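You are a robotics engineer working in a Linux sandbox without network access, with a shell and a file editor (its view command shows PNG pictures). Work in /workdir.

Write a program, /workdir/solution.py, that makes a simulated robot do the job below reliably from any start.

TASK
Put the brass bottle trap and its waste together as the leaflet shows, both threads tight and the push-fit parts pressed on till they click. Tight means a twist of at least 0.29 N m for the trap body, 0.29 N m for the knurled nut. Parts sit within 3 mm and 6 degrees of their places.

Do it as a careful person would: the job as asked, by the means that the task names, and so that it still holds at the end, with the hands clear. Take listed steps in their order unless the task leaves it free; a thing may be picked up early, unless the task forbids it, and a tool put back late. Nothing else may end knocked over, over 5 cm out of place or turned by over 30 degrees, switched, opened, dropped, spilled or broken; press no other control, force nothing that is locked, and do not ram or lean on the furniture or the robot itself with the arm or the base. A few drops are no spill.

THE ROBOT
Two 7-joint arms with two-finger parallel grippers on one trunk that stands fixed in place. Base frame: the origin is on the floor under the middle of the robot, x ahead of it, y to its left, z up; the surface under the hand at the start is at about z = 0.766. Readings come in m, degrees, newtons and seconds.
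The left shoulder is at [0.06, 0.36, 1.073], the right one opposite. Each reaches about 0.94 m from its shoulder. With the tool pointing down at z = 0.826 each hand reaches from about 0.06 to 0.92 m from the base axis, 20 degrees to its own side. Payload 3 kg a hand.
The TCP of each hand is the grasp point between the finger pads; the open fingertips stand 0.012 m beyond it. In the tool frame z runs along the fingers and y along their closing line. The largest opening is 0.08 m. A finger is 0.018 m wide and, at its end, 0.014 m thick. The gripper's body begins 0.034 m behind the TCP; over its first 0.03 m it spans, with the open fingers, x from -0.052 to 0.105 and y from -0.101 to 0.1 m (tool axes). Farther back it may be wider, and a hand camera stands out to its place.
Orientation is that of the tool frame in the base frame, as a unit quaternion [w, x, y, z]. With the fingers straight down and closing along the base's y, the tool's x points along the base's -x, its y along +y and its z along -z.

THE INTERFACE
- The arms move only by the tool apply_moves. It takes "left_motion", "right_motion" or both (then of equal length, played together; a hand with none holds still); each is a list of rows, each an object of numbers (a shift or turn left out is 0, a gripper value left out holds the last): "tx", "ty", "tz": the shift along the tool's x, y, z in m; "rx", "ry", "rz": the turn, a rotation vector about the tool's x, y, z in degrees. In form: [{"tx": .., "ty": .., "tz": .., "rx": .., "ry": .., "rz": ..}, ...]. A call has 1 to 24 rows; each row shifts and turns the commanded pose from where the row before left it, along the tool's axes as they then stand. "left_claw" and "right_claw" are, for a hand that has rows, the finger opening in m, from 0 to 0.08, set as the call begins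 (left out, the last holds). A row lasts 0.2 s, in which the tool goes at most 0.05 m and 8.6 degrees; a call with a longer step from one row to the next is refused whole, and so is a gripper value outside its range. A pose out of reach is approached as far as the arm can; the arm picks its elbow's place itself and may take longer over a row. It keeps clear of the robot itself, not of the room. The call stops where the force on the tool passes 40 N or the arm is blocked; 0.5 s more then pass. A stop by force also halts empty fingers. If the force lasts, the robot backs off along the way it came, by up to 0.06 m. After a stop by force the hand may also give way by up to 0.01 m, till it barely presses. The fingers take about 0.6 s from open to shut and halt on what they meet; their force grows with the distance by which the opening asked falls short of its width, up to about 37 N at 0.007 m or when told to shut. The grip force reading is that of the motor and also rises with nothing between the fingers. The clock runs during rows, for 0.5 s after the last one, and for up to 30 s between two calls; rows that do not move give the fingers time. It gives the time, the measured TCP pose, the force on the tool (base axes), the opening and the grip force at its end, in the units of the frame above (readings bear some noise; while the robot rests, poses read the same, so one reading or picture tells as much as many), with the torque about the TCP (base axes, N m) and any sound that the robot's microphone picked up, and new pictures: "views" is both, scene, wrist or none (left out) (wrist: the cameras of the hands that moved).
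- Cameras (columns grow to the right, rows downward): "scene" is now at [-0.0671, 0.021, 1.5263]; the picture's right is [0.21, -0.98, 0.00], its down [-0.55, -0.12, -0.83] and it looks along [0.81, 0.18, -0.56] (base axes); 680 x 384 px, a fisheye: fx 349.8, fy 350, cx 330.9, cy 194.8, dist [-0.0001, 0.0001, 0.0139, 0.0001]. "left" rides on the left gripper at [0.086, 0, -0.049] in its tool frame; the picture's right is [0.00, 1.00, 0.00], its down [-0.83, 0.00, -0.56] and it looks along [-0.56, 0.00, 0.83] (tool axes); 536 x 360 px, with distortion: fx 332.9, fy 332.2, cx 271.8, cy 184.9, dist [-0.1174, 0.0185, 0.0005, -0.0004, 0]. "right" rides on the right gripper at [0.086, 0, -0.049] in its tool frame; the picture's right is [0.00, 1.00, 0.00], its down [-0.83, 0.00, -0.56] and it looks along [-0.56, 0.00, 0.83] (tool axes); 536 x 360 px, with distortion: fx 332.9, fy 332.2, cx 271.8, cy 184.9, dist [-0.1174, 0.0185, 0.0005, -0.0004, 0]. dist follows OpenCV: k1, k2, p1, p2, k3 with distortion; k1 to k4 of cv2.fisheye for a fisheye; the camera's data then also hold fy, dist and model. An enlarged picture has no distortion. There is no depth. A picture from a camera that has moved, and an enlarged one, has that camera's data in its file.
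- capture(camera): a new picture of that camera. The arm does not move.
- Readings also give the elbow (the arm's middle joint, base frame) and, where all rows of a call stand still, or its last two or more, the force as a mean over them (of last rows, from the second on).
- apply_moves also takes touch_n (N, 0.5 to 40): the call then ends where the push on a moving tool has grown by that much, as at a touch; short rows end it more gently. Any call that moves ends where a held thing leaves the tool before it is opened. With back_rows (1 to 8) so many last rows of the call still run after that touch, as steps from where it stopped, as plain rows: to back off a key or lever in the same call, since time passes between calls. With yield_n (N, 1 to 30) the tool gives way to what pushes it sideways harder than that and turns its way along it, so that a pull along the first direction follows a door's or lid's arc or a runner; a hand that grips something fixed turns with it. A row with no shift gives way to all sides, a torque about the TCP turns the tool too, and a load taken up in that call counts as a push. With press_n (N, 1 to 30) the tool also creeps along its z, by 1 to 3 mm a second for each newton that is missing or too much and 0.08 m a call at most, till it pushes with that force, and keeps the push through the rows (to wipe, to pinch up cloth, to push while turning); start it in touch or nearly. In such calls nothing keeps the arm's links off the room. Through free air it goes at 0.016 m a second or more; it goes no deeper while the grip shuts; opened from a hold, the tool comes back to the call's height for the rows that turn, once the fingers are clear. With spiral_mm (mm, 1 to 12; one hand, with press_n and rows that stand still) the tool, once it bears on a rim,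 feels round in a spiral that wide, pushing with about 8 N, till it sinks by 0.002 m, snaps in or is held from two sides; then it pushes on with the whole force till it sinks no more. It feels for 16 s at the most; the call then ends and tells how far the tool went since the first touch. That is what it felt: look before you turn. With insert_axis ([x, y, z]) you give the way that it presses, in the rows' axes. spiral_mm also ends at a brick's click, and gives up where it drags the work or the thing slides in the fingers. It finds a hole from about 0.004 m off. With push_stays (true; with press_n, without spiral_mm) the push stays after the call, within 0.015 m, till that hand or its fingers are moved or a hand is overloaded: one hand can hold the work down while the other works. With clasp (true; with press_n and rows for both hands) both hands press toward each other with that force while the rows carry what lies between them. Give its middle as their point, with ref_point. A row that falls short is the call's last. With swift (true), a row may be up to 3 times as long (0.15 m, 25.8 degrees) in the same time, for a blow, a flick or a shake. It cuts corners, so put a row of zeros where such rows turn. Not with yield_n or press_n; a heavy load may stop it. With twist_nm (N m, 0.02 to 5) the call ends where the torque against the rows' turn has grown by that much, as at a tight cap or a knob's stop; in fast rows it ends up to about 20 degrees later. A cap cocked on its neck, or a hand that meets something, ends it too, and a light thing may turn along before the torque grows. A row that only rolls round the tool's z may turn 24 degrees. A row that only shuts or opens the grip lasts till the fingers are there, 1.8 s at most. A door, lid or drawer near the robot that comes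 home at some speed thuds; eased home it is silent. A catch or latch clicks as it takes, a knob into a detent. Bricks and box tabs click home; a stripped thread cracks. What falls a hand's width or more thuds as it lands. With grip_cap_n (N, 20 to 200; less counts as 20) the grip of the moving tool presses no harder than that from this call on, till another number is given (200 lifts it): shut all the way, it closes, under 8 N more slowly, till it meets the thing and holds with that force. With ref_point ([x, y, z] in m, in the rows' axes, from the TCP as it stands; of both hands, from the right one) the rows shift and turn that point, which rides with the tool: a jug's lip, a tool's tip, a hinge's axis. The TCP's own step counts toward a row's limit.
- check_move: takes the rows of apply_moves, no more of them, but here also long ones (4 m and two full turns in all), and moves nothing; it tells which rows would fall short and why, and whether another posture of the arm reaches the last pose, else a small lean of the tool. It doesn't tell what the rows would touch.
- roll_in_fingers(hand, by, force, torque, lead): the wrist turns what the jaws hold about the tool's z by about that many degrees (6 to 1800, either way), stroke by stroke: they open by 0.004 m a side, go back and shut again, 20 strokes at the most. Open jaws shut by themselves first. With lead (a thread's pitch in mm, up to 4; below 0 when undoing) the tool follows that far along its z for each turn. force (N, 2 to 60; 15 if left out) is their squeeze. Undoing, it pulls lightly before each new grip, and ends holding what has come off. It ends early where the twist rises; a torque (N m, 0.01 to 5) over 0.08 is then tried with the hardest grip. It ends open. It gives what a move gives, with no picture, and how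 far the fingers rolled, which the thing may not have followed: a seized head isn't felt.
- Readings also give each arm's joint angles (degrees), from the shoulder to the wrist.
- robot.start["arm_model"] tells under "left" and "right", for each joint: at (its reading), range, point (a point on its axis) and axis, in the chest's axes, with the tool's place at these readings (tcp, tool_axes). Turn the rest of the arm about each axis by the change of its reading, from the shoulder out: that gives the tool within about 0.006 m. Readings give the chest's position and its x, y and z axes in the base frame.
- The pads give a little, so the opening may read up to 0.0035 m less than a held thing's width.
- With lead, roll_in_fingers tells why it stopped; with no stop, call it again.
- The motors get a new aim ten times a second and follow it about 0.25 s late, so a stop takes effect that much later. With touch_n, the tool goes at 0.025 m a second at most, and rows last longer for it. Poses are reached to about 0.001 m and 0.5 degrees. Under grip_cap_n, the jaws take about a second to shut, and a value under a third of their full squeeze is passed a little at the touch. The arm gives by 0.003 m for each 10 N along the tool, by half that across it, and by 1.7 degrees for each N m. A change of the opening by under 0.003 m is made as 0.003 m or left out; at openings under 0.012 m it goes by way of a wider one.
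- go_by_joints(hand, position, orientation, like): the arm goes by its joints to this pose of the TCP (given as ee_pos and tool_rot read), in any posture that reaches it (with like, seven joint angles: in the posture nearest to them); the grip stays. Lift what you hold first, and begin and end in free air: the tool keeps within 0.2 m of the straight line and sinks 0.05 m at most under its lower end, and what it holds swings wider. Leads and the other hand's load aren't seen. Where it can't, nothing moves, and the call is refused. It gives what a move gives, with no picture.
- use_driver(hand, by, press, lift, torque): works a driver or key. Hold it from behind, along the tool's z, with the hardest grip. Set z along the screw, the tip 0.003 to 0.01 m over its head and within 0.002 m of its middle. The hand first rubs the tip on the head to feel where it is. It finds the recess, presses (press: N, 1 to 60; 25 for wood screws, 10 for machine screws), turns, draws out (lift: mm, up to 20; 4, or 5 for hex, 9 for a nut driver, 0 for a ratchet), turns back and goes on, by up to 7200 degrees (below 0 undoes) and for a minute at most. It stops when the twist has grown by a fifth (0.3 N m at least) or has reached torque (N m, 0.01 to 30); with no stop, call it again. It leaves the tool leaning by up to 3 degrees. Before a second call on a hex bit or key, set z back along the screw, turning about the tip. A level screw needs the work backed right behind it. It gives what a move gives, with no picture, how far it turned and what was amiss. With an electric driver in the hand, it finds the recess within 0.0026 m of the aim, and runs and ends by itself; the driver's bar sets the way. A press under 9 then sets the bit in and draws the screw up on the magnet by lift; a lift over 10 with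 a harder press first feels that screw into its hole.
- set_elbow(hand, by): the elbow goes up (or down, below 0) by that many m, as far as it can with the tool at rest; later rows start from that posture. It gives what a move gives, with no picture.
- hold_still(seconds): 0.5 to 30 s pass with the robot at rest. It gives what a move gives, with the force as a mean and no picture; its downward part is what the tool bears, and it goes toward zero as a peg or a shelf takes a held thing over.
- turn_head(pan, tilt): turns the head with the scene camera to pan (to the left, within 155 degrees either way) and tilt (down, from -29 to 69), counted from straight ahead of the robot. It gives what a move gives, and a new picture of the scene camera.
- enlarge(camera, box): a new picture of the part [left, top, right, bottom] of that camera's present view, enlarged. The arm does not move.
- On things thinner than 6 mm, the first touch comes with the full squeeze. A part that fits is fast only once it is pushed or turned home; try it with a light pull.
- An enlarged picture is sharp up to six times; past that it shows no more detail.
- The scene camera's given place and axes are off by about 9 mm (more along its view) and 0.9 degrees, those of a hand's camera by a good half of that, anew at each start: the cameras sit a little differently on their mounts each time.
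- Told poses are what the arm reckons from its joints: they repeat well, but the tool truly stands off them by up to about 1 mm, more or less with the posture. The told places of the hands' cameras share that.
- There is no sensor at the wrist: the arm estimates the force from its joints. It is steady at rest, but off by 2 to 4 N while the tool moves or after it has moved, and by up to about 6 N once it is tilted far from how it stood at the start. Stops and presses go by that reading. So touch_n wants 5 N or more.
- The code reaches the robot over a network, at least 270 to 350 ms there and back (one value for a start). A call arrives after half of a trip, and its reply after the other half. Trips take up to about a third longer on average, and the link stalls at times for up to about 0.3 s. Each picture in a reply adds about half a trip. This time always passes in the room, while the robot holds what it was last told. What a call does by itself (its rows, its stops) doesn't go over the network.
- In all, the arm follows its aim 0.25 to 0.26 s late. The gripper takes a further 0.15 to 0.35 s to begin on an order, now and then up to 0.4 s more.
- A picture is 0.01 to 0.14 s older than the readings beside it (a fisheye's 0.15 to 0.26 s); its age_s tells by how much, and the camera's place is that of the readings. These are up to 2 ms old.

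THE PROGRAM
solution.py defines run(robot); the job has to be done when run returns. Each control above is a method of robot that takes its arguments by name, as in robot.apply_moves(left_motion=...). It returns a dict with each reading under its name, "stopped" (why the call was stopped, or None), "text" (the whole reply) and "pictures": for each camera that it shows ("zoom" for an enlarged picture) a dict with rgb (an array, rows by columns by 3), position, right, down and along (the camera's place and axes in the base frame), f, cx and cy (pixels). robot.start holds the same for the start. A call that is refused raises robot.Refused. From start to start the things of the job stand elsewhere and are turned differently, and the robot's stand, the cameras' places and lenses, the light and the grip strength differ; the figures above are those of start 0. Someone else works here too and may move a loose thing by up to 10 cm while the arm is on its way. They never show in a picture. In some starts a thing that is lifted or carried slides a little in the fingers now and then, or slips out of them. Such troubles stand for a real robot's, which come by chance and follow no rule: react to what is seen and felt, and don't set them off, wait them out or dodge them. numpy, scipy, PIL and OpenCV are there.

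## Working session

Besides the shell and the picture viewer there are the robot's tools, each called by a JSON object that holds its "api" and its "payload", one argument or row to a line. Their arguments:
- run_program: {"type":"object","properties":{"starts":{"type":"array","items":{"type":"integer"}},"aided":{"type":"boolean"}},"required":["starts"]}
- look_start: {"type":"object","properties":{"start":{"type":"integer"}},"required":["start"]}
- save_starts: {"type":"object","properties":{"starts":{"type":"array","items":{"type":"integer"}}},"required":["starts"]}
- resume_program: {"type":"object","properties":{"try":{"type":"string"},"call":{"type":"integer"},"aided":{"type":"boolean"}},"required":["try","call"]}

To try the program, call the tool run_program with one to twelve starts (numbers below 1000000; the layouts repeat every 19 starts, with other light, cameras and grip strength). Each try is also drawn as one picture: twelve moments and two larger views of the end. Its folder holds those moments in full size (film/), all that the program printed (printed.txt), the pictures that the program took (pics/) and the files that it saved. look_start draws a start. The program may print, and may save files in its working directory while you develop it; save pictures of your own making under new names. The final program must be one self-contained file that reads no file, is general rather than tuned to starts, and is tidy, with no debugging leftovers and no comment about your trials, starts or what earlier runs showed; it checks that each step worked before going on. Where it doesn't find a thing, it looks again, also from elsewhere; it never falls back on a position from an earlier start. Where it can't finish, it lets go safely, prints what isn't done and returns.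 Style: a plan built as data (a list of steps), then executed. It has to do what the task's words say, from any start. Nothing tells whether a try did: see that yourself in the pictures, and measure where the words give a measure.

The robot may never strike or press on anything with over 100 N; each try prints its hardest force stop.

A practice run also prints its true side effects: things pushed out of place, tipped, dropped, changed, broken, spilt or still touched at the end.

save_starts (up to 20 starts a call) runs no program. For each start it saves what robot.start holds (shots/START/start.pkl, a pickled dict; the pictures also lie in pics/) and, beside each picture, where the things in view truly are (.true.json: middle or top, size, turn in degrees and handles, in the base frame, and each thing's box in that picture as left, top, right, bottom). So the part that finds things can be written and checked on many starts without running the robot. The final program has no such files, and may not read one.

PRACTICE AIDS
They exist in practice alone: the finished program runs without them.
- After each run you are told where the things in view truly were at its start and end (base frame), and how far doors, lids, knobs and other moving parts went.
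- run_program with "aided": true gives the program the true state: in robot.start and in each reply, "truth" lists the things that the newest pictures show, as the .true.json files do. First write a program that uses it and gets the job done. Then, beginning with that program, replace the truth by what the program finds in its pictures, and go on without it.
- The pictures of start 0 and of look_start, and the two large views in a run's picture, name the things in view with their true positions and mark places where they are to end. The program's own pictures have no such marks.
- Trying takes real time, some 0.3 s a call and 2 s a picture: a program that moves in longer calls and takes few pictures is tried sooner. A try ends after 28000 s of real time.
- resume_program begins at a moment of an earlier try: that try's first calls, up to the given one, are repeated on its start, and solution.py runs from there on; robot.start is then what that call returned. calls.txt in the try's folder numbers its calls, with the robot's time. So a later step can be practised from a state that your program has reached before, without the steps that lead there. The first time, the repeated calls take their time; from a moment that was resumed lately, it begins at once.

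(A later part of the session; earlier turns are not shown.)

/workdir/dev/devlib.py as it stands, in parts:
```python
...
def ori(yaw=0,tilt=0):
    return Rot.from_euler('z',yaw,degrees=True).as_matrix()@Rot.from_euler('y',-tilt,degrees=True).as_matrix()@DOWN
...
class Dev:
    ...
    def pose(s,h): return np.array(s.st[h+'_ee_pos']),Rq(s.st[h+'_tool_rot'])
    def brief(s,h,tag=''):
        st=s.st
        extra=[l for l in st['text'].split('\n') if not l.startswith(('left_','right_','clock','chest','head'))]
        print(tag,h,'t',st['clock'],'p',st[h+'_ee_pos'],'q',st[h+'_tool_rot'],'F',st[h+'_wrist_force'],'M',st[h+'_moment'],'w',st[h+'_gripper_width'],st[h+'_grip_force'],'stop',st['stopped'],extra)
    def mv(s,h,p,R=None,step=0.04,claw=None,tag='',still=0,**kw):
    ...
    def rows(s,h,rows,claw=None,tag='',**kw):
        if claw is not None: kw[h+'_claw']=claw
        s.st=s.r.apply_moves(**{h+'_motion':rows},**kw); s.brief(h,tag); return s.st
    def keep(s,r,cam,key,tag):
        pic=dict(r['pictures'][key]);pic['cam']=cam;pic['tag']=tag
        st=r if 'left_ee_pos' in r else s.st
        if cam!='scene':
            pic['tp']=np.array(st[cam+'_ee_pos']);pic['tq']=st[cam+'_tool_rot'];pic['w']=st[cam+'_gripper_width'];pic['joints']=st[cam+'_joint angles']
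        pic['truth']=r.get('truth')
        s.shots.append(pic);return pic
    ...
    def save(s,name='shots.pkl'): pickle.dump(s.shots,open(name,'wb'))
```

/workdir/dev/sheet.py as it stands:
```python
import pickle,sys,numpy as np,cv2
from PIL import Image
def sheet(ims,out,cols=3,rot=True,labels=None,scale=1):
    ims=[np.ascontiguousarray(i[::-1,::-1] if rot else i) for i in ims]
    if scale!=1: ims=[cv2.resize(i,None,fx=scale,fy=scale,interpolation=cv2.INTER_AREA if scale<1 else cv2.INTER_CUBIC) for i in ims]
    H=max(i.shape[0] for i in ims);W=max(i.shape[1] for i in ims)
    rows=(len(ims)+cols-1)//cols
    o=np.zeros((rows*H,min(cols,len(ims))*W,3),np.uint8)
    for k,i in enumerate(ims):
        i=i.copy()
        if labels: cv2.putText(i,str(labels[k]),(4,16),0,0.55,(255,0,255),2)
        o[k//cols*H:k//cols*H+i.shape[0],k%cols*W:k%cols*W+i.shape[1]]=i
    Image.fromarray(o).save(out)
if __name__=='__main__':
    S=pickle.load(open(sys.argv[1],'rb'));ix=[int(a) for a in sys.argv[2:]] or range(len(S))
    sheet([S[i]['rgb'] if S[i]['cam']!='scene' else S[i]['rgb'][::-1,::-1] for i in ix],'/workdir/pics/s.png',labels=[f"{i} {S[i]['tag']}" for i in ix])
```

{"api": "resume_program", "payload": {
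  "try": "runs/006_start0",
  "call": 18,
  "aided": true
}}

```text
start 0: the program ran to its end; ended at 116 s after 56 calls; force stops 0; side effects: none; picture: runs/009_start0/film.png
truly, at the start (base frame, m): black seal middle [0.528, 0.26, 0.785], turned -90.0 degrees; inlet tube middle [0.758, 0.235, 0.83], turned -90.0 degrees; blue washer middle [0.605, 0.27, 0.786], turned -90.0 degrees; white seal middle [0.533, -0.09, 0.786], turned -90.0 degrees; hair catcher middle [0.618, 0.01, 0.793], turned -90.0 degrees; trap body middle [0.683, 0.274, 0.808], turned -90.0 degrees; knurled nut middle [0.62, -0.065, 0.784], turned -90.0 degrees; waste body middle [0.533, 0.0, 0.8], turned -90.0 degrees; waste flange middle [0.533, -0.18, 0.784], turned -90.0 degrees; waste dome middle [0.62, -0.155, 0.783], turned -90.0 degrees; bottle trap leaflet middle [0.735, -0.035, 0.923], turned -90.0 degrees; lid middle [0.6, 0.46, 0.814], turned -90.0 degrees; wad of toilet paper middle [0.53, 0.388, 0.783], turned 8.0 degrees; wad of toilet paper middle [0.624, 0.378, 0.785], turned 121.0 degrees; bottle trap board middle [0.638, 0.045, 0.779], turned -90.0 degrees; face cream jar middle [0.6, 0.46, 0.791], turned -90.0 degrees
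truly, at the end (base frame, m): black seal middle [0.529, 0.26, 0.785], turned -90.0 degrees; blue washer middle [0.606, 0.27, 0.786], turned -91.0 degrees; white seal middle [0.533, -0.09, 0.786], turned -90.0 degrees; hair catcher middle [0.618, 0.01, 0.793], turned -90.0 degrees; trap body middle [0.683, 0.274, 0.808], turned -90.0 degrees; knurled nut middle [0.62, -0.065, 0.784], turned -90.0 degrees; waste body middle [0.533, 0.0, 0.8], turned -90.0 degrees; waste flange middle [0.533, -0.18, 0.784], turned -90.0 degrees; waste dome middle [0.62, -0.155, 0.783], turned -90.0 degrees; wad of toilet paper middle [0.624, 0.378, 0.785], turned 121.0 degrees; wad of toilet paper middle [0.53, 0.388, 0.783], turned 8.0 degrees; trap bottle middle [0.583, 0.125, 0.816], turned -90.0 degrees; lid middle [0.6, 0.46, 0.814], turned -90.0 degrees; face cream jar middle [0.6, 0.46, 0.791], turned -90.0 degrees; bottle trap board middle [0.638, 0.045, 0.779], turned -90.0 degrees; salts scoop middle [0.715, 0.48, 0.781], turned 85.0 degrees
truly, parts that move: top centre drawer slides from 0 (shut) to 420 (open) mm: 0 at the start, 0 to 0 on the way, 0 at the end
0.5, -2.6, 0.4] M [0.21, 0.14, 0.09] w 0.0695 0.0 stop None ["left joints allow a turn about the tool's z of: [260.0, -150.0]", 'stops so far: 1']
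===== blue 0.7965 0.035 -0.0003
 left t 98.0 p [0.6059, 0.2693, 0.8161] q [0.0, 0.0, 1.0, 0.0] F [-0.4, -0.7, -1.0] M [0.02, 0.08, 0.06] w 0.0695 0.1 stop None ["left joints allow a turn about the tool's z of: [260.0, -150.0]", 'stops so far: 1']
 left t 99.9 p [0.6045, 0.2703, 0.797] q [0.0, 0.0, 1.0, 0.0] F [1.4, -2.0, 3.0] M [0.13, 0.2, 0.09] w 0.0695 0.0 stop None ["left joints allow a turn about the tool's z of: [260.0, -150.0]", 'stops so far: 1']
   err [-0.5  0.6  0.5] [0. 0. 0.]
 left t 101.1 p [0.6047, 0.2698, 0.7967] q [0.001, 0.0, 1.0, 0.0] F [1.8, -3.1, 1.6] M [0.24, 0.23, 0.06] w 0.0695 0.0 stop None ["left joints allow a turn about the tool's z of: [260.0, -150.0]", 'stops so far: 1']
   err [-0.3  0.1  0.2] [ 0.   -0.11  0.  ]
 left t 102.1 p [0.6048, 0.2696, 0.7967] q [-0.003, 0.0, 1.0, -0.001] F [2.2, -1.4, 1.0] M [0.04, 0.27, 0.07] w 0.0695 0.1 stop None ["left joints allow a turn about the tool's z of: [260.0, -150.0]", 'stops so far: 1']
   err [-0.2 -0.1  0.2] [-0.11  0.34  0.  ]
grip left t 104.3 p [0.6048, 0.2698, 0.7966] q [-0.004, -0.001, 1.0, -0.001] F [2.3, -1.4, 1.1] M [0.03, 0.28, 0.09] w 0.0386 18.4 stop None ["left joints allow a turn about the tool's z of: [260.0, -150.0]", 'stops so far: 1']
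lift left t 107.7 p [0.6053, 0.2697, 0.8019] q [-0.004, -0.001, 1.0, -0.001] F [1.4, 0.5, -1.1] M [-0.13, 0.19, 0.04] w 0.0386 18.4 stop None ["left joints allow a turn about the tool's z of: [260.0, -150.0]", 'stops so far: 1']
lift left t 109.5 p [0.6054, 0.2694, 0.8124] q [-0.003, -0.001, 1.0, -0.001] F [-0.4, -2.1, -0.6] M [0.12, -0.03, 0.07] w 0.0386 18.3 stop None ["left joints allow a turn about the tool's z of: [260.0, -150.0]", 'stops so far: 1']
 left t 112.4 p [0.6056, 0.2697, 0.7967] q [0.0, -0.001, 1.0, 0.0] F [0.6, 0.9, 1.2] M [-0.11, 0.05, 0.1] w 0.0386 18.4 stop None ["left joints allow a turn about the tool's z of: [260.0, -150.0]", 'stops so far: 1']
 left t 114.4 p [0.6056, 0.2696, 0.7966] q [0.0, 0.003, 1.0, 0.0] F [0.7, 0.6, 1.7] M [-0.06, 0.02, 0.1] w 0.0695 0.1 stop None ["left joints allow a turn about the tool's z of: [260.0, -150.0]", 'stops so far: 1']
 left t 115.5 p [0.6044, 0.2696, 0.8296] q [0.0, 0.003, 1.0, 0.0] F [0.5, -0.5, -1.1] M [0.05, 0.2, 0.01] w 0.0695 0.0 stop None ["left joints allow a turn about the tool's z of: [260.0, -150.0]", 'stops so far: 1']
```

```bash
cd /workdir; sed -e 's/\["left joints.*\]//' -e 's/ M \[[^]]*\]//' -e 's/ q \[[^]]*\]//' runs/009_start0/printed.txt | grep -e = -e err -e grip -e lift | head -34 | cut -c1-150; python3 dev/sheet.py runs/009_start0/shots.pkl 0 1 3 5 7 9
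sed -i "s/if not l.startswith(('left_','right_','clock','chest','head'))/if not l.startswith(('left_','right_','clock','chest','head','left joints allow','right joints allow','stops so far','stopped in'))/" dev/devlib.py
```

```text
===== black 0.7965 0.052 0
   err [ 0.1 -0.5 -0.5] [ 0.    0.23 -0.34]
   err [ 0.3 -0.3  0.6] [0.   0.23 0.34]
   err [ 0.   0.9 -0.3] [ 0.   -0.34 -0.34]
grip left t 36.9 p [0.528, 0.2608, 0.7962] F [0.6, -1.2, 1.8] w 0.0529 3.6 stop None 
lift left t 39.0 p [0.5279, 0.2604, 0.7993] F [1.0, -1.4, -0.4] w 0.0522 0.9 stop stopped in row 5 (left hand): the held thing left the tool; the comm
lift left t 40.8 p [0.528, 0.2607, 0.8092] F [1.9, 0.2, -2.3] w 0.0519 0.1 stop None 
===== black 0.7965 0.051 -0.0005
   err [-0.1 -0.3  0.1] [-0.34  0.11 -0.46]
   err [0.  0.  0.2] [ 0.23 -0.46  0.23]
grip left t 52.0 p [0.528, 0.2594, 0.7966] F [1.4, -1.0, 2.9] w 0.0527 6.0 stop None 
lift left t 54.8 p [0.528, 0.2595, 0.8011] F [-0.2, -2.4, 1.0] w 0.051 0.0 stop stopped in row 9 (left hand): the held thing left the tool; the comman
lift left t 56.6 p [0.5279, 0.2597, 0.8111] F [-1.2, -0.5, -1.9] w 0.051 0.0 stop None 
===== black 0.7965 0.049 -0.0005
   err [-0.4 -0.1  0.3] [0.11 0.23 0.11]
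   err [ 0.  -0.1  0.4] [0.   0.23 0.11]
   err [ 0.7 -0.5 -0.8] [ 0.11 -0.34  0.11]
grip left t 69.1 p [0.5287, 0.2594, 0.7959] F [1.9, -2.1, -0.1] w 0.0524 15.7 stop None 
lift left t 70.9 p [0.5288, 0.2593, 0.7977] F [1.6, -2.7, -1.3] w 0.0485 0.4 stop stopped in row 3 (left hand): the held thing left the tool; the comm
lift left t 72.7 p [0.5288, 0.259, 0.8079] F [2.0, -1.2, -2.8] w 0.0483 0.1 stop None 
===== blue 0.7965 0.038 -0.0003
   err [ 0.3 -0.2 -0.1] [0.   0.11 0.  ]
   err [ 0.4 -0.3  0. ] [0. 0. 0.]
   err [-0.8  0.6  0.2] [0. 0. 0.]
grip left t 86.9 p [0.6044, 0.2703, 0.7969] F [-0.3, -1.9, 1.0] w 0.0386 17.9 stop None 
lift left t 90.2 p [0.6041, 0.2698, 0.8028] F [0.4, -1.8, -1.5] w 0.0386 17.8 stop None 
lift left t 92.1 p [0.6042, 0.2701, 0.8128] F [0.0, -1.5, -0.3] w 0.0386 17.6 stop None 
===== blue 0.7965 0.035 -0.0003
   err [-0.5  0.6  0.5] [0. 0. 0.]
   err [-0.3  0.1  0.2] [ 0.   -0.11  0.  ]
   err [-0.2 -0.1  0.2] [-0.11  0.34  0.  ]
grip left t 104.3 p [0.6048, 0.2698, 0.7966] F [2.3, -1.4, 1.1] w 0.0386 18.4 stop None 
lift left t 107.7 p [0.6053, 0.2697, 0.8019] F [1.4, 0.5, -1.1] w 0.0386 18.4 stop None 
lift left t 109.5 p [0.6054, 0.2694, 0.8124] F [-0.4, -2.1, -0.6] w 0.0386 18.3 stop None 
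```

View /workdir/pics/s.png

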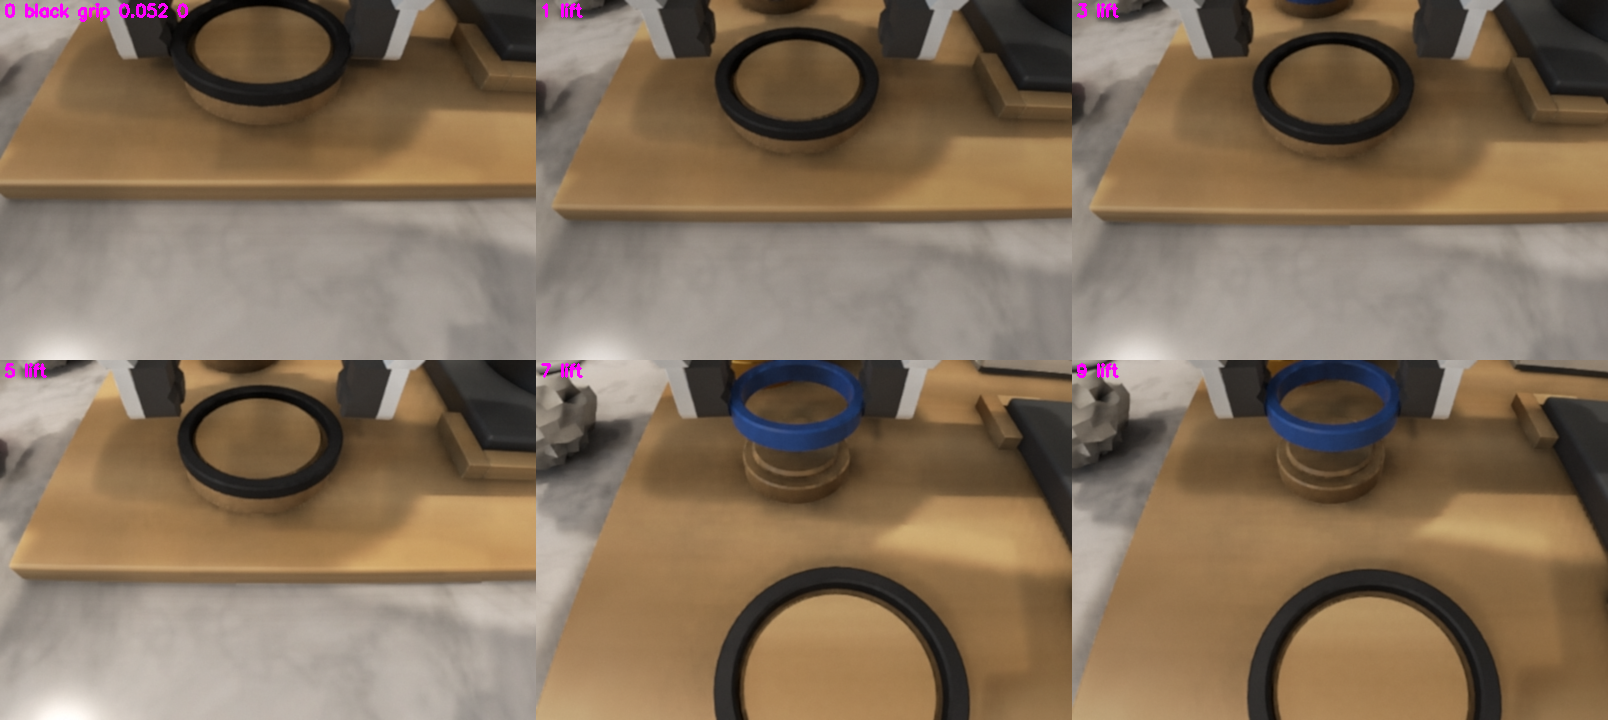

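```bash
cd /workdir; cat > dev/e3.py <<'E'
def run(robot):
    d=Dev(robot)
    def trial(name,xy,z,w,steps,op=0.07,**kw):
        print('=====',name,z,w)
        p=np.array([xy[0],xy[1],z])
        d.mv('left',p+[0,0,0.02],ori(0,0),claw=op)
        d.mv('left',p,ori(0,0),step=0.004);d.mv('left',p,ori(0,0),step=0.004)
        d.rows('left',[dict(tx=0)]*6,claw=w,tag='grip',**kw)
        for s in steps:
            d.rows('left',[dict(tz=-s/4000)]*4,tag='lift')
            r=robot.enlarge(camera='left',box=[150,220,400,360]);d.keep(r,'left','zoom','%s z%.1f w%.1f'%(name,d.pose('left')[0][2]*1e3,d.st['left_gripper_width']*1e3))
        d.mv('left',p+[0,0,0.0025],ori(0,0),step=0.002)
        d.rows('left',[dict(tx=0)]*4,claw=op)
        d.mv('left',p+[0,0,0.02],ori(0,0))
    trial('A',(0.528,0.2597),0.7952,0.049,(2,2,8))
    trial('B',(0.528,0.2597),0.791,0.052,(3,3,8))
    trial('C',(0.528,0.2597),0.7952,0.043,(2,2,8))
    trial('D',(0.528,0.2597-0.0245),0.7986,0.0,(2,2,8),op=0.016)
    d.save()
E
cat dev/devlib.py dev/e3.py > solution.py
```

```text
(no output)
```

{"api": "resume_program", "payload": {
  "try": "runs/006_start0",
  "call": 18,
  "aided": true
}}

```text
start 0: the program ran to its end; ended at 104 s after 52 calls; force stops 1, the hardest at 40 N; side effects: none; picture: runs/010_start0/film.png
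truly, at the start (base frame, m): black seal middle [0.528, 0.26, 0.785], turned -90.0 degrees; inlet tube middle [0.758, 0.235, 0.83], turned -90.0 degrees; blue washer middle [0.605, 0.27, 0.786], turned -90.0 degrees; white seal middle [0.533, -0.09, 0.786], turned -90.0 degrees; hair catcher middle [0.618, 0.01, 0.793], turned -90.0 degrees; trap body middle [0.683, 0.274, 0.808], turned -90.0 degrees; knurled nut middle [0.62, -0.065, 0.784], turned -90.0 degrees; waste body middle [0.533, 0.0, 0.8], turned -90.0 degrees; waste flange middle [0.533, -0.18, 0.784], turned -90.0 degrees; waste dome middle [0.62, -0.155, 0.783], turned -90.0 degrees; bottle trap leaflet middle [0.735, -0.035, 0.923], turned -90.0 degrees; lid middle [0.6, 0.46, 0.814], turned -90.0 degrees; wad of toilet paper middle [0.53, 0.388, 0.783], turned 8.0 degrees; wad of toilet paper middle [0.624, 0.378, 0.785], turned 121.0 degrees; bottle trap board middle [0.638, 0.045, 0.779], turned -90.0 degrees; face cream jar middle [0.6, 0.46, 0.791], turned -90.0 degrees
truly, at the end (base frame, m): black seal middle [0.528, 0.255, 0.786], turned -89.0 degrees; inlet tube middle [0.758, 0.235, 0.83], turned -90.0 degrees; blue washer middle [0.605, 0.271, 0.786], turned -90.0 degrees; white seal middle [0.533, -0.089, 0.786], turned -90.0 degrees; hair catcher middle [0.618, 0.011, 0.793], turned -90.0 degrees; trap body middle [0.683, 0.275, 0.808], turned -90.0 degrees; knurled nut middle [0.62, -0.064, 0.784], turned -90.0 degrees; waste body middle [0.533, 0.001, 0.8], turned -90.0 degrees; waste flange middle [0.533, -0.179, 0.784], turned -90.0 degrees; waste dome middle [0.62, -0.154, 0.783], turned -90.0 degrees; trap bottle middle [0.583, 0.126, 0.816], turned -90.0 degrees; wad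 of toilet paper middle [0.53, 0.388, 0.783], turned 8.0 degrees; wad of toilet paper middle [0.624, 0.378, 0.785], turned 121.0 degrees; bottle trap board middle [0.638, 0.046, 0.779], turned -90.0 degrees; lid middle [0.6, 0.46, 0.814], turned -90.0 degrees; face cream jar middle [0.6, 0.46, 0.791], turned -90.0 degrees
truly, parts that move: top centre drawer slides from 0 (shut) to 420 (open) mm: 0 at the start, 0 to 0 on the way, 0 at the end
-1.5, -1.1] M [0.12, 0.22, 0.12] w 0.0449 19.6 stop stopped in row 6 (left hand): the force on the tool passed its limit at 40 N (the readings are from after the stop); the commanded pose is now the measured one []
lift left t 74.7 p [0.5273, 0.2572, 0.7981] q [0.0, -0.003, 1.0, 0.004] F [2.9, -4.8, -3.4] M [0.01, 0.19, 0.06] w 0.0422 2.9 stop stopped in row 4 (left hand): the held thing left the tool; the commanded pose is now the measured one []
lift left t 76.8 p [0.5271, 0.2579, 0.8006] q [0.0, -0.003, 1.0, 0.004] F [1.4, -0.7, -2.1] M [0.0, 0.11, 0.09] w 0.0418 0.8 stop None []
lift left t 78.9 p [0.5272, 0.2579, 0.8081] q [0.0, -0.003, 1.0, 0.004] F [1.5, -1.2, -1.1] M [0.09, 0.2, -0.07] w 0.0415 0.0 stop None []
 left t 81.5 p [0.5274, 0.2587, 0.8029] q [0.001, 0.001, 1.0, 0.003] F [-4.1, -4.2, 14.3] M [0.42, 0.32, 0.12] w 0.0415 0.0 stop None []
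 left t 84.1 p [0.5274, 0.259, 0.8031] q [0.001, 0.0, 1.0, 0.004] F [2.1, -2.1, 1.4] M [0.2, 0.23, 0.04] w 0.0695 0.0 stop None []
 left t 85.1 p [0.5287, 0.2603, 0.8099] q [0.001, 0.0, 1.0, -0.003] F [1.6, -1.3, -2.0] M [0.03, 0.17, 0.04] w 0.0695 0.0 stop None []
===== D 0.7986 0.0
 left t 86.7 p [0.5277, 0.2349, 0.8191] q [-0.001, 0.0, 1.0, -0.003] F [-1.2, -1.5, 1.9] M [0.09, -0.1, 0.14] w 0.0156 0.1 stop None []
 left t 88.8 p [0.5285, 0.2354, 0.7983] q [-0.002, 0.0, 1.0, 0.001] F [1.3, -0.8, 2.2] M [0.06, 0.23, 0.04] w 0.0156 0.1 stop None []
 left t 89.8 p [0.5282, 0.2354, 0.7982] q [0.003, 0.0, 1.0, 0.003] F [-0.5, -1.1, 1.6] M [0.1, 0.08, 0.04] w 0.0156 0.1 stop None []
grip left t 92.2 p [0.5283, 0.2354, 0.7982] q [0.003, 0.0, 1.0, 0.003] F [-0.4, -1.0, 1.7] M [0.1, 0.09, 0.03] w 0.0 27.9 stop None []
lift left t 93.9 p [0.5283, 0.2354, 0.8004] q [0.003, 0.0, 1.0, 0.003] F [0.6, -1.2, -0.5] M [0.1, 0.16, -0.02] w 0.0 29.0 stop None []
lift left t 96.0 p [0.5276, 0.2354, 0.8028] q [0.003, 0.0, 1.0, 0.003] F [0.6, -1.8, -3.0] M [0.15, 0.2, -0.07] w 0.0 28.4 stop None []
lift left t 98.1 p [0.5274, 0.2352, 0.8106] q [0.003, 0.0, 1.0, 0.003] F [0.8, -0.1, -1.7] M [-0.01, 0.2, -0.06] w 0.0 28.7 stop None []
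 left t 100.5 p [0.5283, 0.2359, 0.8014] q [-0.001, 0.0, 1.0, -0.003] F [1.4, 0.4, 1.0] M [-0.09, 0.2, 0.05] w 0.0 28.6 stop None []
 left t 102.5 p [0.5282, 0.2359, 0.8014] q [-0.001, 0.0, 1.0, -0.003] F [1.3, 0.3, 1.1] M [-0.09, 0.2, 0.03] w 0.016 0.1 stop None []
 left t 103.5 p [0.5281, 0.2355, 0.8177] q [-0.001, 0.0, 1.0, 0.002] F [1.3, -1.9, 0.8] M [0.13, 0.16, -0.01] w 0.016 0.1 stop None []
```

```bash
cd /workdir; sed -e 's/ M \[[^]]*\]//' -e 's/ q \[[^]]*\]//' runs/010_start0/printed.txt | grep -e = -e grip -e lift | head -12 | cut -c1-150; python3 dev/sheet.py runs/010_start0/shots.pkl
```

```text
===== A 0.7952 0.049
grip left t 36.2 p [0.5284, 0.2604, 0.7957] F [0.0, -1.8, 0.4] w 0.0524 16.2 stop None []
lift left t 37.9 p [0.5282, 0.2602, 0.7969] F [-0.3, -1.5, -0.1] w 0.0495 5.2 stop None []
lift left t 40.0 p [0.5285, 0.2601, 0.7993] F [0.3, 0.8, -1.2] w 0.0485 0.8 stop stopped in row 4 (left hand): the held thing left the tool; the comma
lift left t 42.1 p [0.5286, 0.2601, 0.8075] F [0.5, -1.7, -1.2] w 0.0483 0.1 stop None []
===== B 0.791 0.052
grip left t 54.8 p [0.5287, 0.2602, 0.7911] F [0.5, -0.3, -0.4] w 0.0529 4.1 stop None []
lift left t 56.4 p [0.5289, 0.2599, 0.7943] F [-0.3, 0.8, -1.7] w 0.0517 0.1 stop stopped in row 4 (left hand): the held thing left the tool; the comm
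lift left t 58.3 p [0.5287, 0.26, 0.797] F [0.1, -0.3, -2.8] w 0.0517 1.1 stop stopped in row 4 (left hand): the held thing left the tool; the command
lift left t 59.9 p [0.5288, 0.2599, 0.8018] F [-0.3, -0.3, -2.2] w 0.0515 0.1 stop stopped in row 3 (left hand): the held thing left the tool; the com
===== C 0.7952 0.043
grip left t 72.3 p [0.5271, 0.2591, 0.7965] F [1.9, -1.5, -1.1] w 0.0449 19.6 stop stopped in row 6 (left hand): the force on the tool passed its limi
```

View /workdir/pics/s.png

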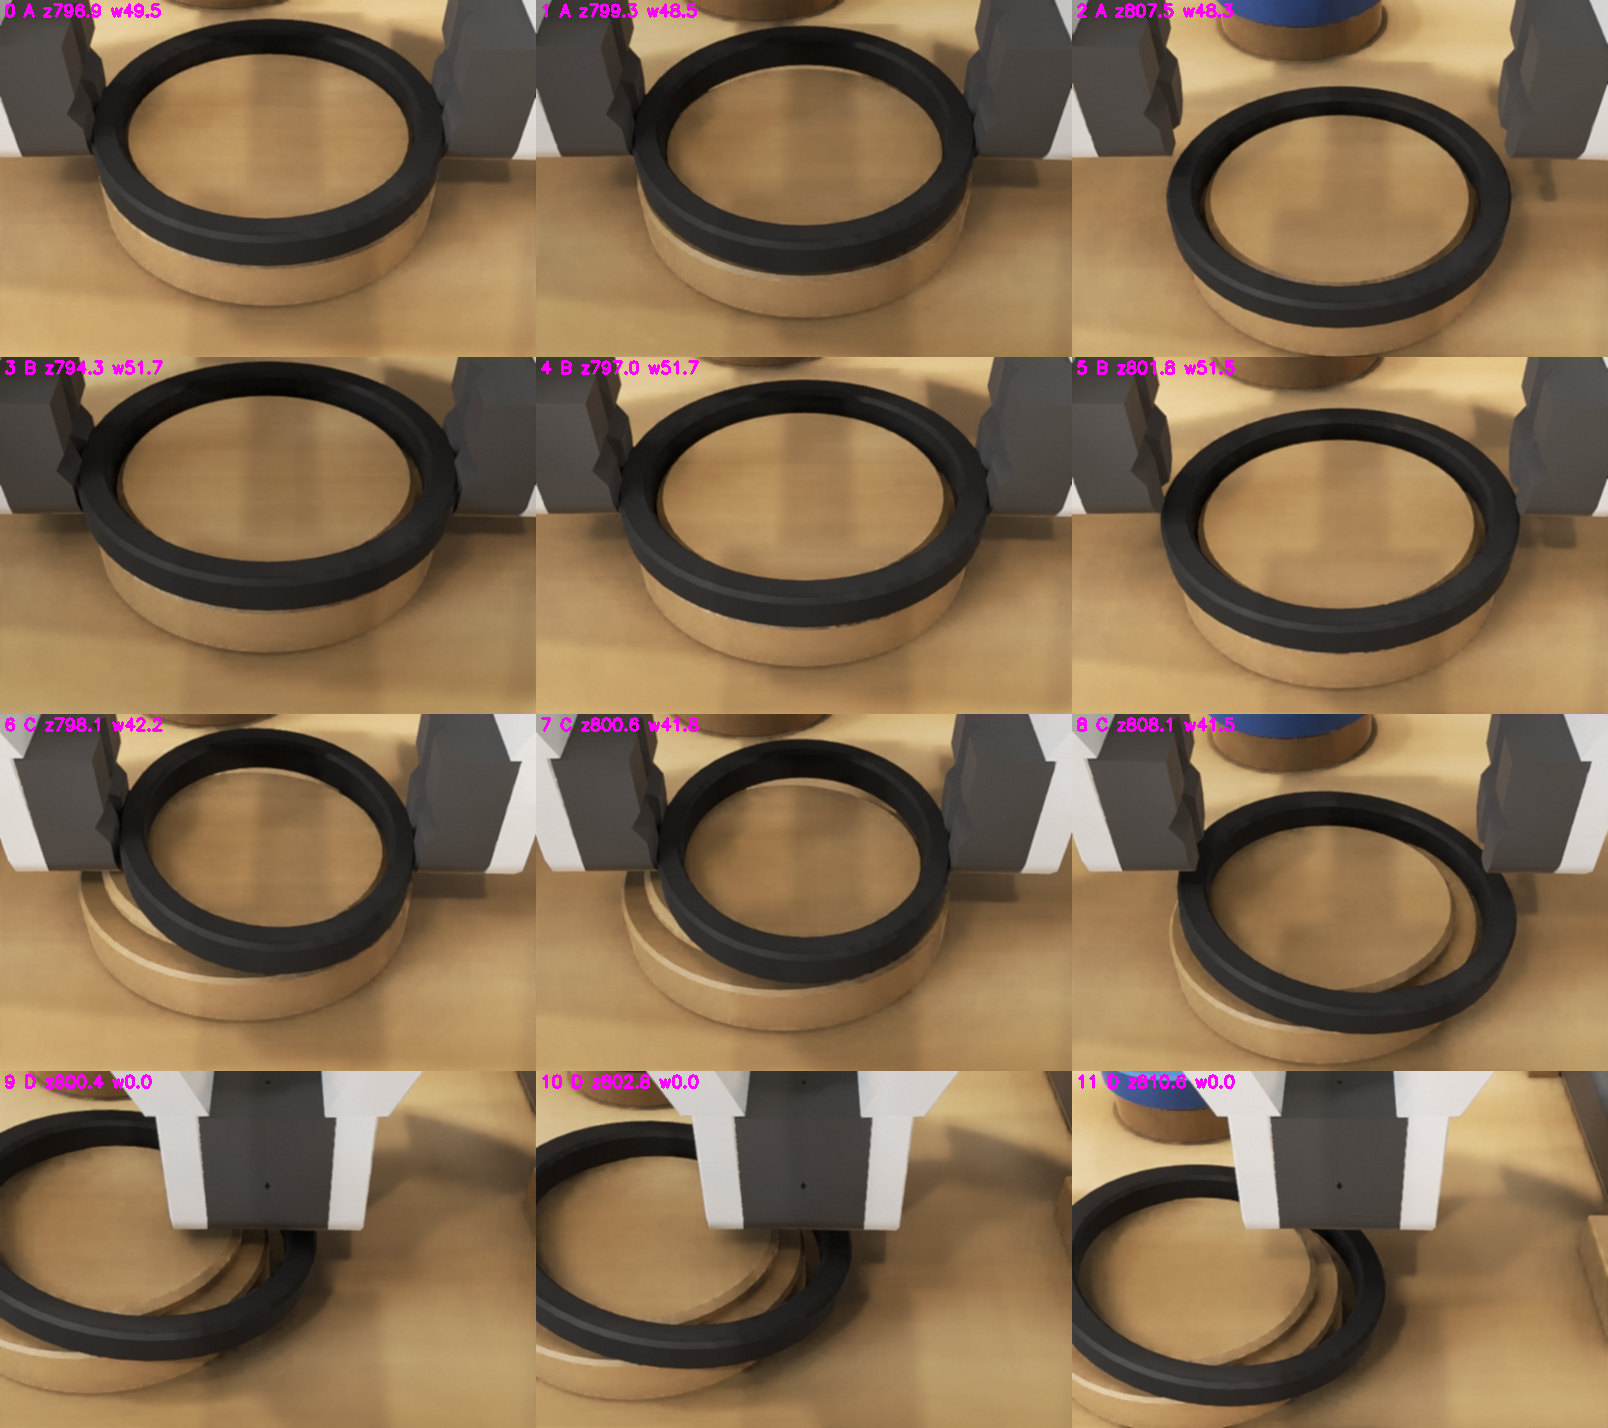

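```bash
cd /workdir; cat > dev/e3.py <<'E'
def run(robot):
    d=Dev(robot)
    def zm(tag):
        r=robot.enlarge(camera='left',box=[100,170,440,360]);d.keep(r,'left','zoom','%s z%.1f w%.1f'%(tag,d.pose('left')[0][2]*1e3,d.st['left_gripper_width']*1e3))
    e=np.array([0,-0.0236,0])
    p=np.array([0.528,0.2597,0.803])+e
    d.mv('left',p+[0,0,0.02],ori(0,0),claw=0.016)
    d.mv('left',p,ori(0,0),step=0.004);d.mv('left',p,ori(0,0),step=0.004)
    d.rows('left',[dict(tz=0.0006)]*16,touch_n=5,tag='touch')
    d.rows('left',[dict(tx=0)]*6,claw=0,tag='grip',grip_cap_n=20)
    zm('grip')
    d.rows('left',[dict(tz=-0.001)]*6,tag='lift');zm('lift')
    d.rows('left',[dict(tz=-0.01)]*9,tag='lift');zm('lift')
    if d.st['left_gripper_width']<0.002: return d.save()
    b=np.array([0.583,0.1247,0.885])+e
    d.mv('left',b,ori(0,0),step=0.03);zm('over')
    d.mv('left',b-[0,0,0.009],ori(0,0),step=0.003);d.mv('left',b-[0,0,0.009],ori(0,0),step=0.003);zm('over')
    d.rows('left',[dict(tz=0.0006)]*16,touch_n=5,tag='touch');zm('touch')
    d.rows('left',[dict(tx=0)]*4,claw=0.014,tag='open');zm('open')
    d.rows('left',[dict(tz=-0.005)]*6,tag='lift');zm('after')
    d.save()
E
cat dev/devlib.py dev/e3.py > solution.py
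```

```text
(no output)
```

{"api": "resume_program", "payload": {
  "try": "runs/006_start0",
  "call": 18,
  "aided": true
}}

```text
start 0: the program ran to its end; ended at 61 s after 21 calls; force stops 0; side effects: none; picture: runs/011_start0/film.png
truly, at the start (base frame, m): black seal middle [0.528, 0.26, 0.785], turned -90.0 degrees; inlet tube middle [0.758, 0.235, 0.83], turned -90.0 degrees; blue washer middle [0.605, 0.27, 0.786], turned -90.0 degrees; white seal middle [0.533, -0.09, 0.786], turned -90.0 degrees; hair catcher middle [0.618, 0.01, 0.793], turned -90.0 degrees; trap body middle [0.683, 0.274, 0.808], turned -90.0 degrees; knurled nut middle [0.62, -0.065, 0.784], turned -90.0 degrees; waste body middle [0.533, 0.0, 0.8], turned -90.0 degrees; waste flange middle [0.533, -0.18, 0.784], turned -90.0 degrees; waste dome middle [0.62, -0.155, 0.783], turned -90.0 degrees; bottle trap leaflet middle [0.735, -0.035, 0.923], turned -90.0 degrees; lid middle [0.6, 0.46, 0.814], turned -90.0 degrees; wad of toilet paper middle [0.53, 0.388, 0.783], turned 8.0 degrees; wad of toilet paper middle [0.624, 0.378, 0.785], turned 121.0 degrees; bottle trap board middle [0.638, 0.045, 0.779], turned -90.0 degrees; face cream jar middle [0.6, 0.46, 0.791], turned -90.0 degrees
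truly, at the end (base frame, m): black seal middle [0.583, 0.125, 0.843], turned -90.0 degrees; inlet tube middle [0.758, 0.235, 0.83], turned -90.0 degrees; blue washer middle [0.605, 0.27, 0.786], turned -90.0 degrees; white seal middle [0.533, -0.09, 0.786], turned -90.0 degrees; hair catcher middle [0.618, 0.01, 0.793], turned -90.0 degrees; trap body middle [0.683, 0.274, 0.808], turned -90.0 degrees; knurled nut middle [0.62, -0.065, 0.784], turned -90.0 degrees; waste body middle [0.533, 0.0, 0.8], turned -90.0 degrees; waste flange middle [0.533, -0.18, 0.784], turned -90.0 degrees; waste dome middle [0.62, -0.155, 0.783], turned -90.0 degrees; trap bottle middle [0.583, 0.125, 0.816], turned -90.0 degrees; bottle trap board middle [0.638, 0.045, 0.779], turned -90.0 degrees; bottle trap leaflet middle [0.735, -0.035, 0.923], turned -90.0 degrees; wad of toilet paper middle [0.624, 0.378, 0.785], turned 121.0 degrees; wad of toilet paper middle [0.53, 0.388, 0.783], turned 8.0 degrees; lid middle [0.6, 0.46, 0.814], turned -90.0 degrees
truly, parts that move: top centre drawer slides from 0 (shut) to 420 (open) mm: 0 at the start, 0 to 0 on the way, 0 at the end
 left t 31.6 p [0.5279, 0.2359, 0.8225] q [-0.001, -0.001, 1.0, 0.002] F [1.4, 0.4, -0.5] M [-0.11, 0.06, 0.01] w 0.0156 0.1 stop None []
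 left t 33.4 p [0.5285, 0.2364, 0.8036] q [0.002, 0.002, 1.0, -0.001] F [0.1, 0.7, 1.4] M [-0.08, -0.04, 0.06] w 0.0156 0.1 stop None []
 left t 34.4 p [0.5274, 0.2363, 0.8027] q [0.002, 0.002, 1.0, -0.001] F [0.2, 1.1, 1.3] M [-0.13, -0.07, 0.04] w 0.0156 0.2 stop None []
touch left t 37.5 p [0.5276, 0.2363, 0.7984] q [0.002, 0.002, 1.0, -0.001] F [-0.2, -1.9, 1.8] M [0.19, -0.09, 0.07] w 0.0156 0.2 stop stopped in row 11 (left hand): the force on the tool changed by as much as was asked; the commanded pose now lies on the row's line, as far along as the tool got []
grip left t 40.6 p [0.5276, 0.2364, 0.7984] q [-0.001, -0.001, 1.0, -0.002] F [1.1, -1.6, 2.0] M [0.15, 0.03, 0.05] w 0.0048 19.3 stop None []
lift left t 43.1 p [0.5273, 0.2359, 0.8045] q [-0.001, -0.001, 1.0, -0.002] F [-0.1, -1.0, -1.0] M [0.11, 0.01, 0.01] w 0.0049 18.9 stop None []
lift left t 46.3 p [0.5272, 0.236, 0.8942] q [-0.001, -0.001, 1.0, -0.002] F [1.2, -2.1, -0.4] M [0.2, 0.11, -0.1] w 0.0049 18.9 stop None []
 left t 48.6 p [0.5831, 0.1008, 0.8849] q [0.002, 0.003, 1.0, 0.002] F [0.3, 0.4, 1.2] M [-0.05, 0.06, -0.12] w 0.0049 18.5 stop None []
 left t 50.5 p [0.5835, 0.1011, 0.8759] q [-0.003, -0.002, 1.0, 0.0] F [1.3, -0.4, 1.2] M [0.03, 0.07, 0.01] w 0.0049 19.6 stop None []
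 left t 51.6 p [0.5834, 0.1011, 0.8759] q [0.002, -0.002, 1.0, 0.001] F [0.5, -2.3, 0.3] M [0.23, 0.03, -0.04] w 0.0049 19.7 stop None []
touch left t 55.6 p [0.5833, 0.101, 0.8701] q [0.002, -0.002, 1.0, 0.001] F [0.2, -4.1, 1.6] M [0.36, -0.01, 0.0] w 0.0049 19.0 stop stopped in row 14 (left hand): the force on the tool changed by as much as was asked; the commanded pose now lies on the row's line, as far along as the tool got []
open left t 58.0 p [0.5834, 0.1009, 0.8701] q [0.002, -0.002, 1.0, 0.001] F [0.1, -3.6, 1.6] M [0.32, -0.02, -0.01] w 0.0139 0.1 stop None []
lift left t 60.5 p [0.5827, 0.1011, 0.9001] q [0.002, -0.002, 1.0, 0.001] F [1.9, -0.9, -2.0] M [0.17, 0.28, 0.09] w 0.0139 0.2 stop None []
```

```bash
cd /workdir; python3 dev/sheet.py runs/011_start0/shots.pkl 0 2 4 5 6 7; tail -3 runs/011_start0/calls.txt
```

```text
37 58.3 s enlarge
38 60.5 s apply_moves
39 60.8 s enlarge
```

View /workdir/pics/s.png

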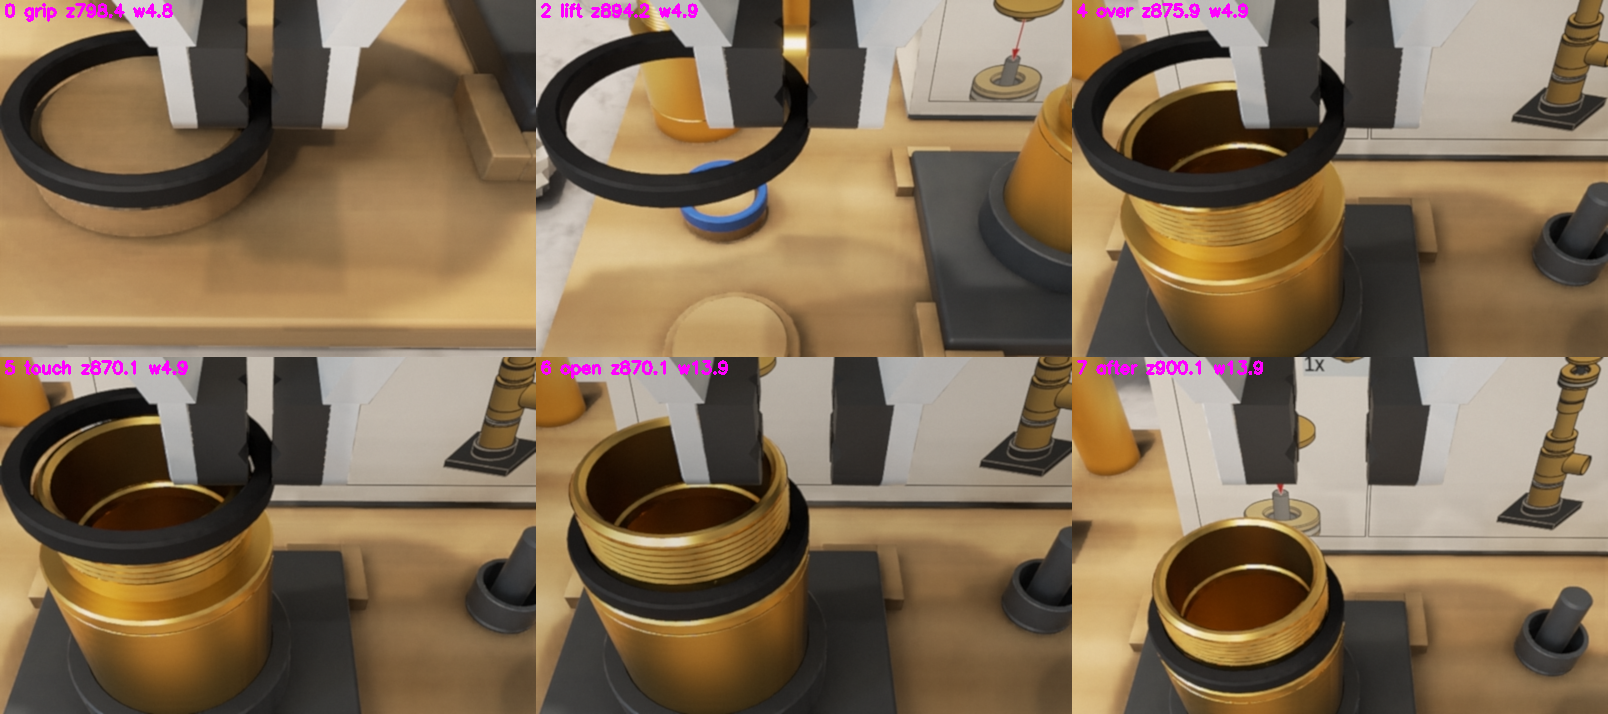

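```bash
cd /workdir; cat > dev/e3.py <<'E'
def run(robot):
    d=Dev(robot)
    def zm(tag,box=[60,80,480,360]):
        r=robot.enlarge(camera='left',box=box);d.keep(r,'left','zoom','%s z%.1f w%.1f'%(tag,d.pose('left')[0][2]*1e3,d.st['left_gripper_width']*1e3))
    d.mv('left',[0.66,0.2892,0.92],ori(0,0),claw=0.06)
    p=np.array([0.683,0.2892,0.8405])
    d.mv('left',p+[0,0,0.03],ori(0,0))
    d.mv('left',p,ori(0,0),step=0.005);d.mv('left',p,ori(0,0),step=0.004)
    d.rows('left',[dict(tx=0)]*6,claw=0,tag='grip',grip_cap_n=200)
    zm('grip')
    d.mv('left',p+[0,0,0.10],ori(0,0),step=0.015,still=2);zm('lift')
    b=np.array([0.583,0.1247,0.935])
    d.mv('left',b,ori(0,0),step=0.02);d.mv('left',b-[0,0,0.006],ori(0,0),step=0.003);zm('over')
    d.rows('left',[dict(tz=0.001)]*20,touch_n=7,tag='touch');zm('touch')
    for k in range(4):
        d.rows('left',[dict(rz=10)]*6,press_n=5,twist_nm=0.5,tag='turn')
        if d.st['stopped']: break
    zm('turned')
    d.save()
E
cat dev/devlib.py dev/e3.py > solution.py
```

```text
(no output)
```

{"api": "resume_program", "payload": {
  "try": "runs/011_start0",
  "call": 38,
  "aided": true
}}

```text
start 0: the program ran to its end; ended at 91 s after 18 calls; force stops 0; side effects: trap body is still touched; picture: runs/012_start0/film.png
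truly, at the start (base frame, m): black seal middle [0.528, 0.26, 0.785], turned -90.0 degrees; inlet tube middle [0.758, 0.235, 0.83], turned -90.0 degrees; blue washer middle [0.605, 0.27, 0.786], turned -90.0 degrees; white seal middle [0.533, -0.09, 0.786], turned -90.0 degrees; hair catcher middle [0.618, 0.01, 0.793], turned -90.0 degrees; trap body middle [0.683, 0.274, 0.808], turned -90.0 degrees; knurled nut middle [0.62, -0.065, 0.784], turned -90.0 degrees; waste body middle [0.533, 0.0, 0.8], turned -90.0 degrees; waste flange middle [0.533, -0.18, 0.784], turned -90.0 degrees; waste dome middle [0.62, -0.155, 0.783], turned -90.0 degrees; bottle trap leaflet middle [0.735, -0.035, 0.923], turned -90.0 degrees; lid middle [0.6, 0.46, 0.814], turned -90.0 degrees; wad of toilet paper middle [0.53, 0.388, 0.783], turned 8.0 degrees; wad of toilet paper middle [0.624, 0.378, 0.785], turned 121.0 degrees; bottle trap board middle [0.638, 0.045, 0.779], turned -90.0 degrees; face cream jar middle [0.6, 0.46, 0.791], turned -90.0 degrees
truly, at the end (base frame, m): black seal middle [0.583, 0.125, 0.843], turned -90.0 degrees; inlet tube middle [0.758, 0.235, 0.83], turned -90.0 degrees; blue washer middle [0.605, 0.27, 0.786], turned -90.0 degrees; white seal middle [0.533, -0.09, 0.786], turned -90.0 degrees; hair catcher middle [0.618, 0.01, 0.793], turned -90.0 degrees; trap body middle [0.597, 0.133, 0.884], turned 30.0 degrees; knurled nut middle [0.62, -0.065, 0.784], turned -90.0 degrees; waste body middle [0.533, 0.0, 0.8], turned -90.0 degrees; waste flange middle [0.533, -0.18, 0.784], turned -90.0 degrees; waste dome middle [0.62, -0.155, 0.783], turned -90.0 degrees; trap bottle middle [0.583, 0.125, 0.816], turned -90.0 degrees; bottle trap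 board middle [0.638, 0.045, 0.779], turned -90.0 degrees; bottle trap leaflet middle [0.735, -0.035, 0.923], turned -90.0 degrees; wad of toilet paper middle [0.624, 0.378, 0.785], turned 121.0 degrees; wad of toilet paper middle [0.53, 0.388, 0.783], turned 8.0 degrees; lid middle [0.6, 0.46, 0.814], turned -90.0 degrees
truly, parts that move: top centre drawer slides from 0 (shut) to 420 (open) mm: 0 at the start, 0 to 0 on the way, 0 at the end
 left t 62.5 p [0.6609, 0.289, 0.9192] q [-0.001, 0.001, 1.0, -0.003] F [-0.4, -0.7, 0.0] M [0.03, -0.09, -0.02] w 0.0605 0.1 stop None []
 left t 63.7 p [0.6825, 0.29, 0.8708] q [-0.001, 0.0, 1.0, -0.002] F [-0.4, -0.8, 0.2] M [0.06, -0.03, 0.11] w 0.0605 0.0 stop None []
 left t 66.0 p [0.6834, 0.2895, 0.8405] q [-0.001, 0.0, 1.0, 0.003] F [1.5, -1.0, 1.5] M [0.09, 0.05, 0.12] w 0.0605 0.1 stop None []
 left t 67.0 p [0.6836, 0.2886, 0.841] q [0.003, 0.0, 1.0, 0.0] F [0.7, -1.6, 0.5] M [0.12, 0.05, 0.07] w 0.0605 0.2 stop None []
grip left t 69.4 p [0.6834, 0.2894, 0.8408] q [0.003, 0.0, 1.0, -0.001] F [1.7, -0.3, 1.1] M [-0.02, 0.16, 0.07] w 0.0401 36.9 stop None []
 left t 72.6 p [0.6833, 0.2887, 0.9401] q [-0.001, 0.0, 1.0, -0.001] F [1.1, -1.2, -6.2] M [0.1, 0.15, 0.03] w 0.0401 37.5 stop None []
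 left t 75.9 p [0.5832, 0.1249, 0.9345] q [0.0, 0.001, 1.0, 0.001] F [-0.5, -0.1, -3.4] M [0.0, 0.05, 0.04] w 0.0401 37.3 stop None []
 left t 77.1 p [0.5825, 0.1248, 0.9287] q [0.0, 0.001, 1.0, 0.001] F [0.8, -0.7, -6.5] M [-0.04, 0.18, 0.13] w 0.0401 37.0 stop None []
touch left t 81.3 p [0.583, 0.1252, 0.918] q [-0.001, 0.0, 1.0, 0.0] F [-0.1, -1.5, -1.5] M [0.0, 0.04, 0.11] w 0.0401 36.5 stop stopped in row 14 (left hand): the force on the tool changed by as much as was asked; the commanded pose now lies on the row's line, as far along as the tool got []
turn left t 84.0 p [0.5829, 0.125, 0.9177] q [-0.001, 0.499, 0.867, 0.001] F [-0.1, 0.3, 0.8] M [0.12, -0.03, 0.12] w 0.0401 37.0 stop None []
turn left t 86.0 p [0.5827, 0.125, 0.9171] q [0.0, 0.866, 0.499, 0.0] F [-1.8, 0.3, 3.3] M [-0.01, -0.06, 0.04] w 0.0401 37.5 stop None []
turn left t 88.0 p [0.5827, 0.1251, 0.9168] q [0.0, 1.0, -0.004, 0.0] F [-1.5, 4.8, 3.0] M [-0.14, -0.06, -0.08] w 0.0401 37.2 stop None []
turn left t 90.1 p [0.5827, 0.1252, 0.9166] q [0.0, 0.866, -0.501, 0.0] F [-0.6, 2.0, 1.2] M [0.01, -0.01, -0.02] w 0.0401 36.8 stop None []
```

```bash
cd /workdir; tail -2 runs/012_start0/calls.txt; cat > dev/e3.py <<'E'
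def run(robot):
    d=Dev(robot)
    def body():
        r=robot.capture(camera='scene');d.keep(r,'scene','scene','s')
        print([t for t in r['truth'] if t['name'] in('trap body','trap bottle')] if isinstance(r['truth'],list) else [t for t in r['truth']['things'] if 'trap bo' in t['name']])
    for k in range(12):
        d.rows('left',[dict(tx=0)]*3,claw=0.05)
        d.rows('left',[dict(rz=-20)]*12 if k==0 else [dict(rz=-20)]*9)
        d.rows('left',[dict(tx=0)]*1,claw=0)
        for j in range(2):
            d.rows('left',[dict(rz=10)]*9,press_n=5,twist_nm=0.25,tag='turn%d'%k)
            if d.st['stopped']: break
        if d.st['stopped']: break
    body()
    for j in range(3):
        d.rows('left',[dict(rz=1)]*3,tag='more')
        if abs(d.st['left_moment'][2])>0.45: break
    body()
    d.save()
E
cat dev/devlib.py dev/e3.py > solution.py
```

```text
55 90.1 s apply_moves
56 90.4 s enlarge
```

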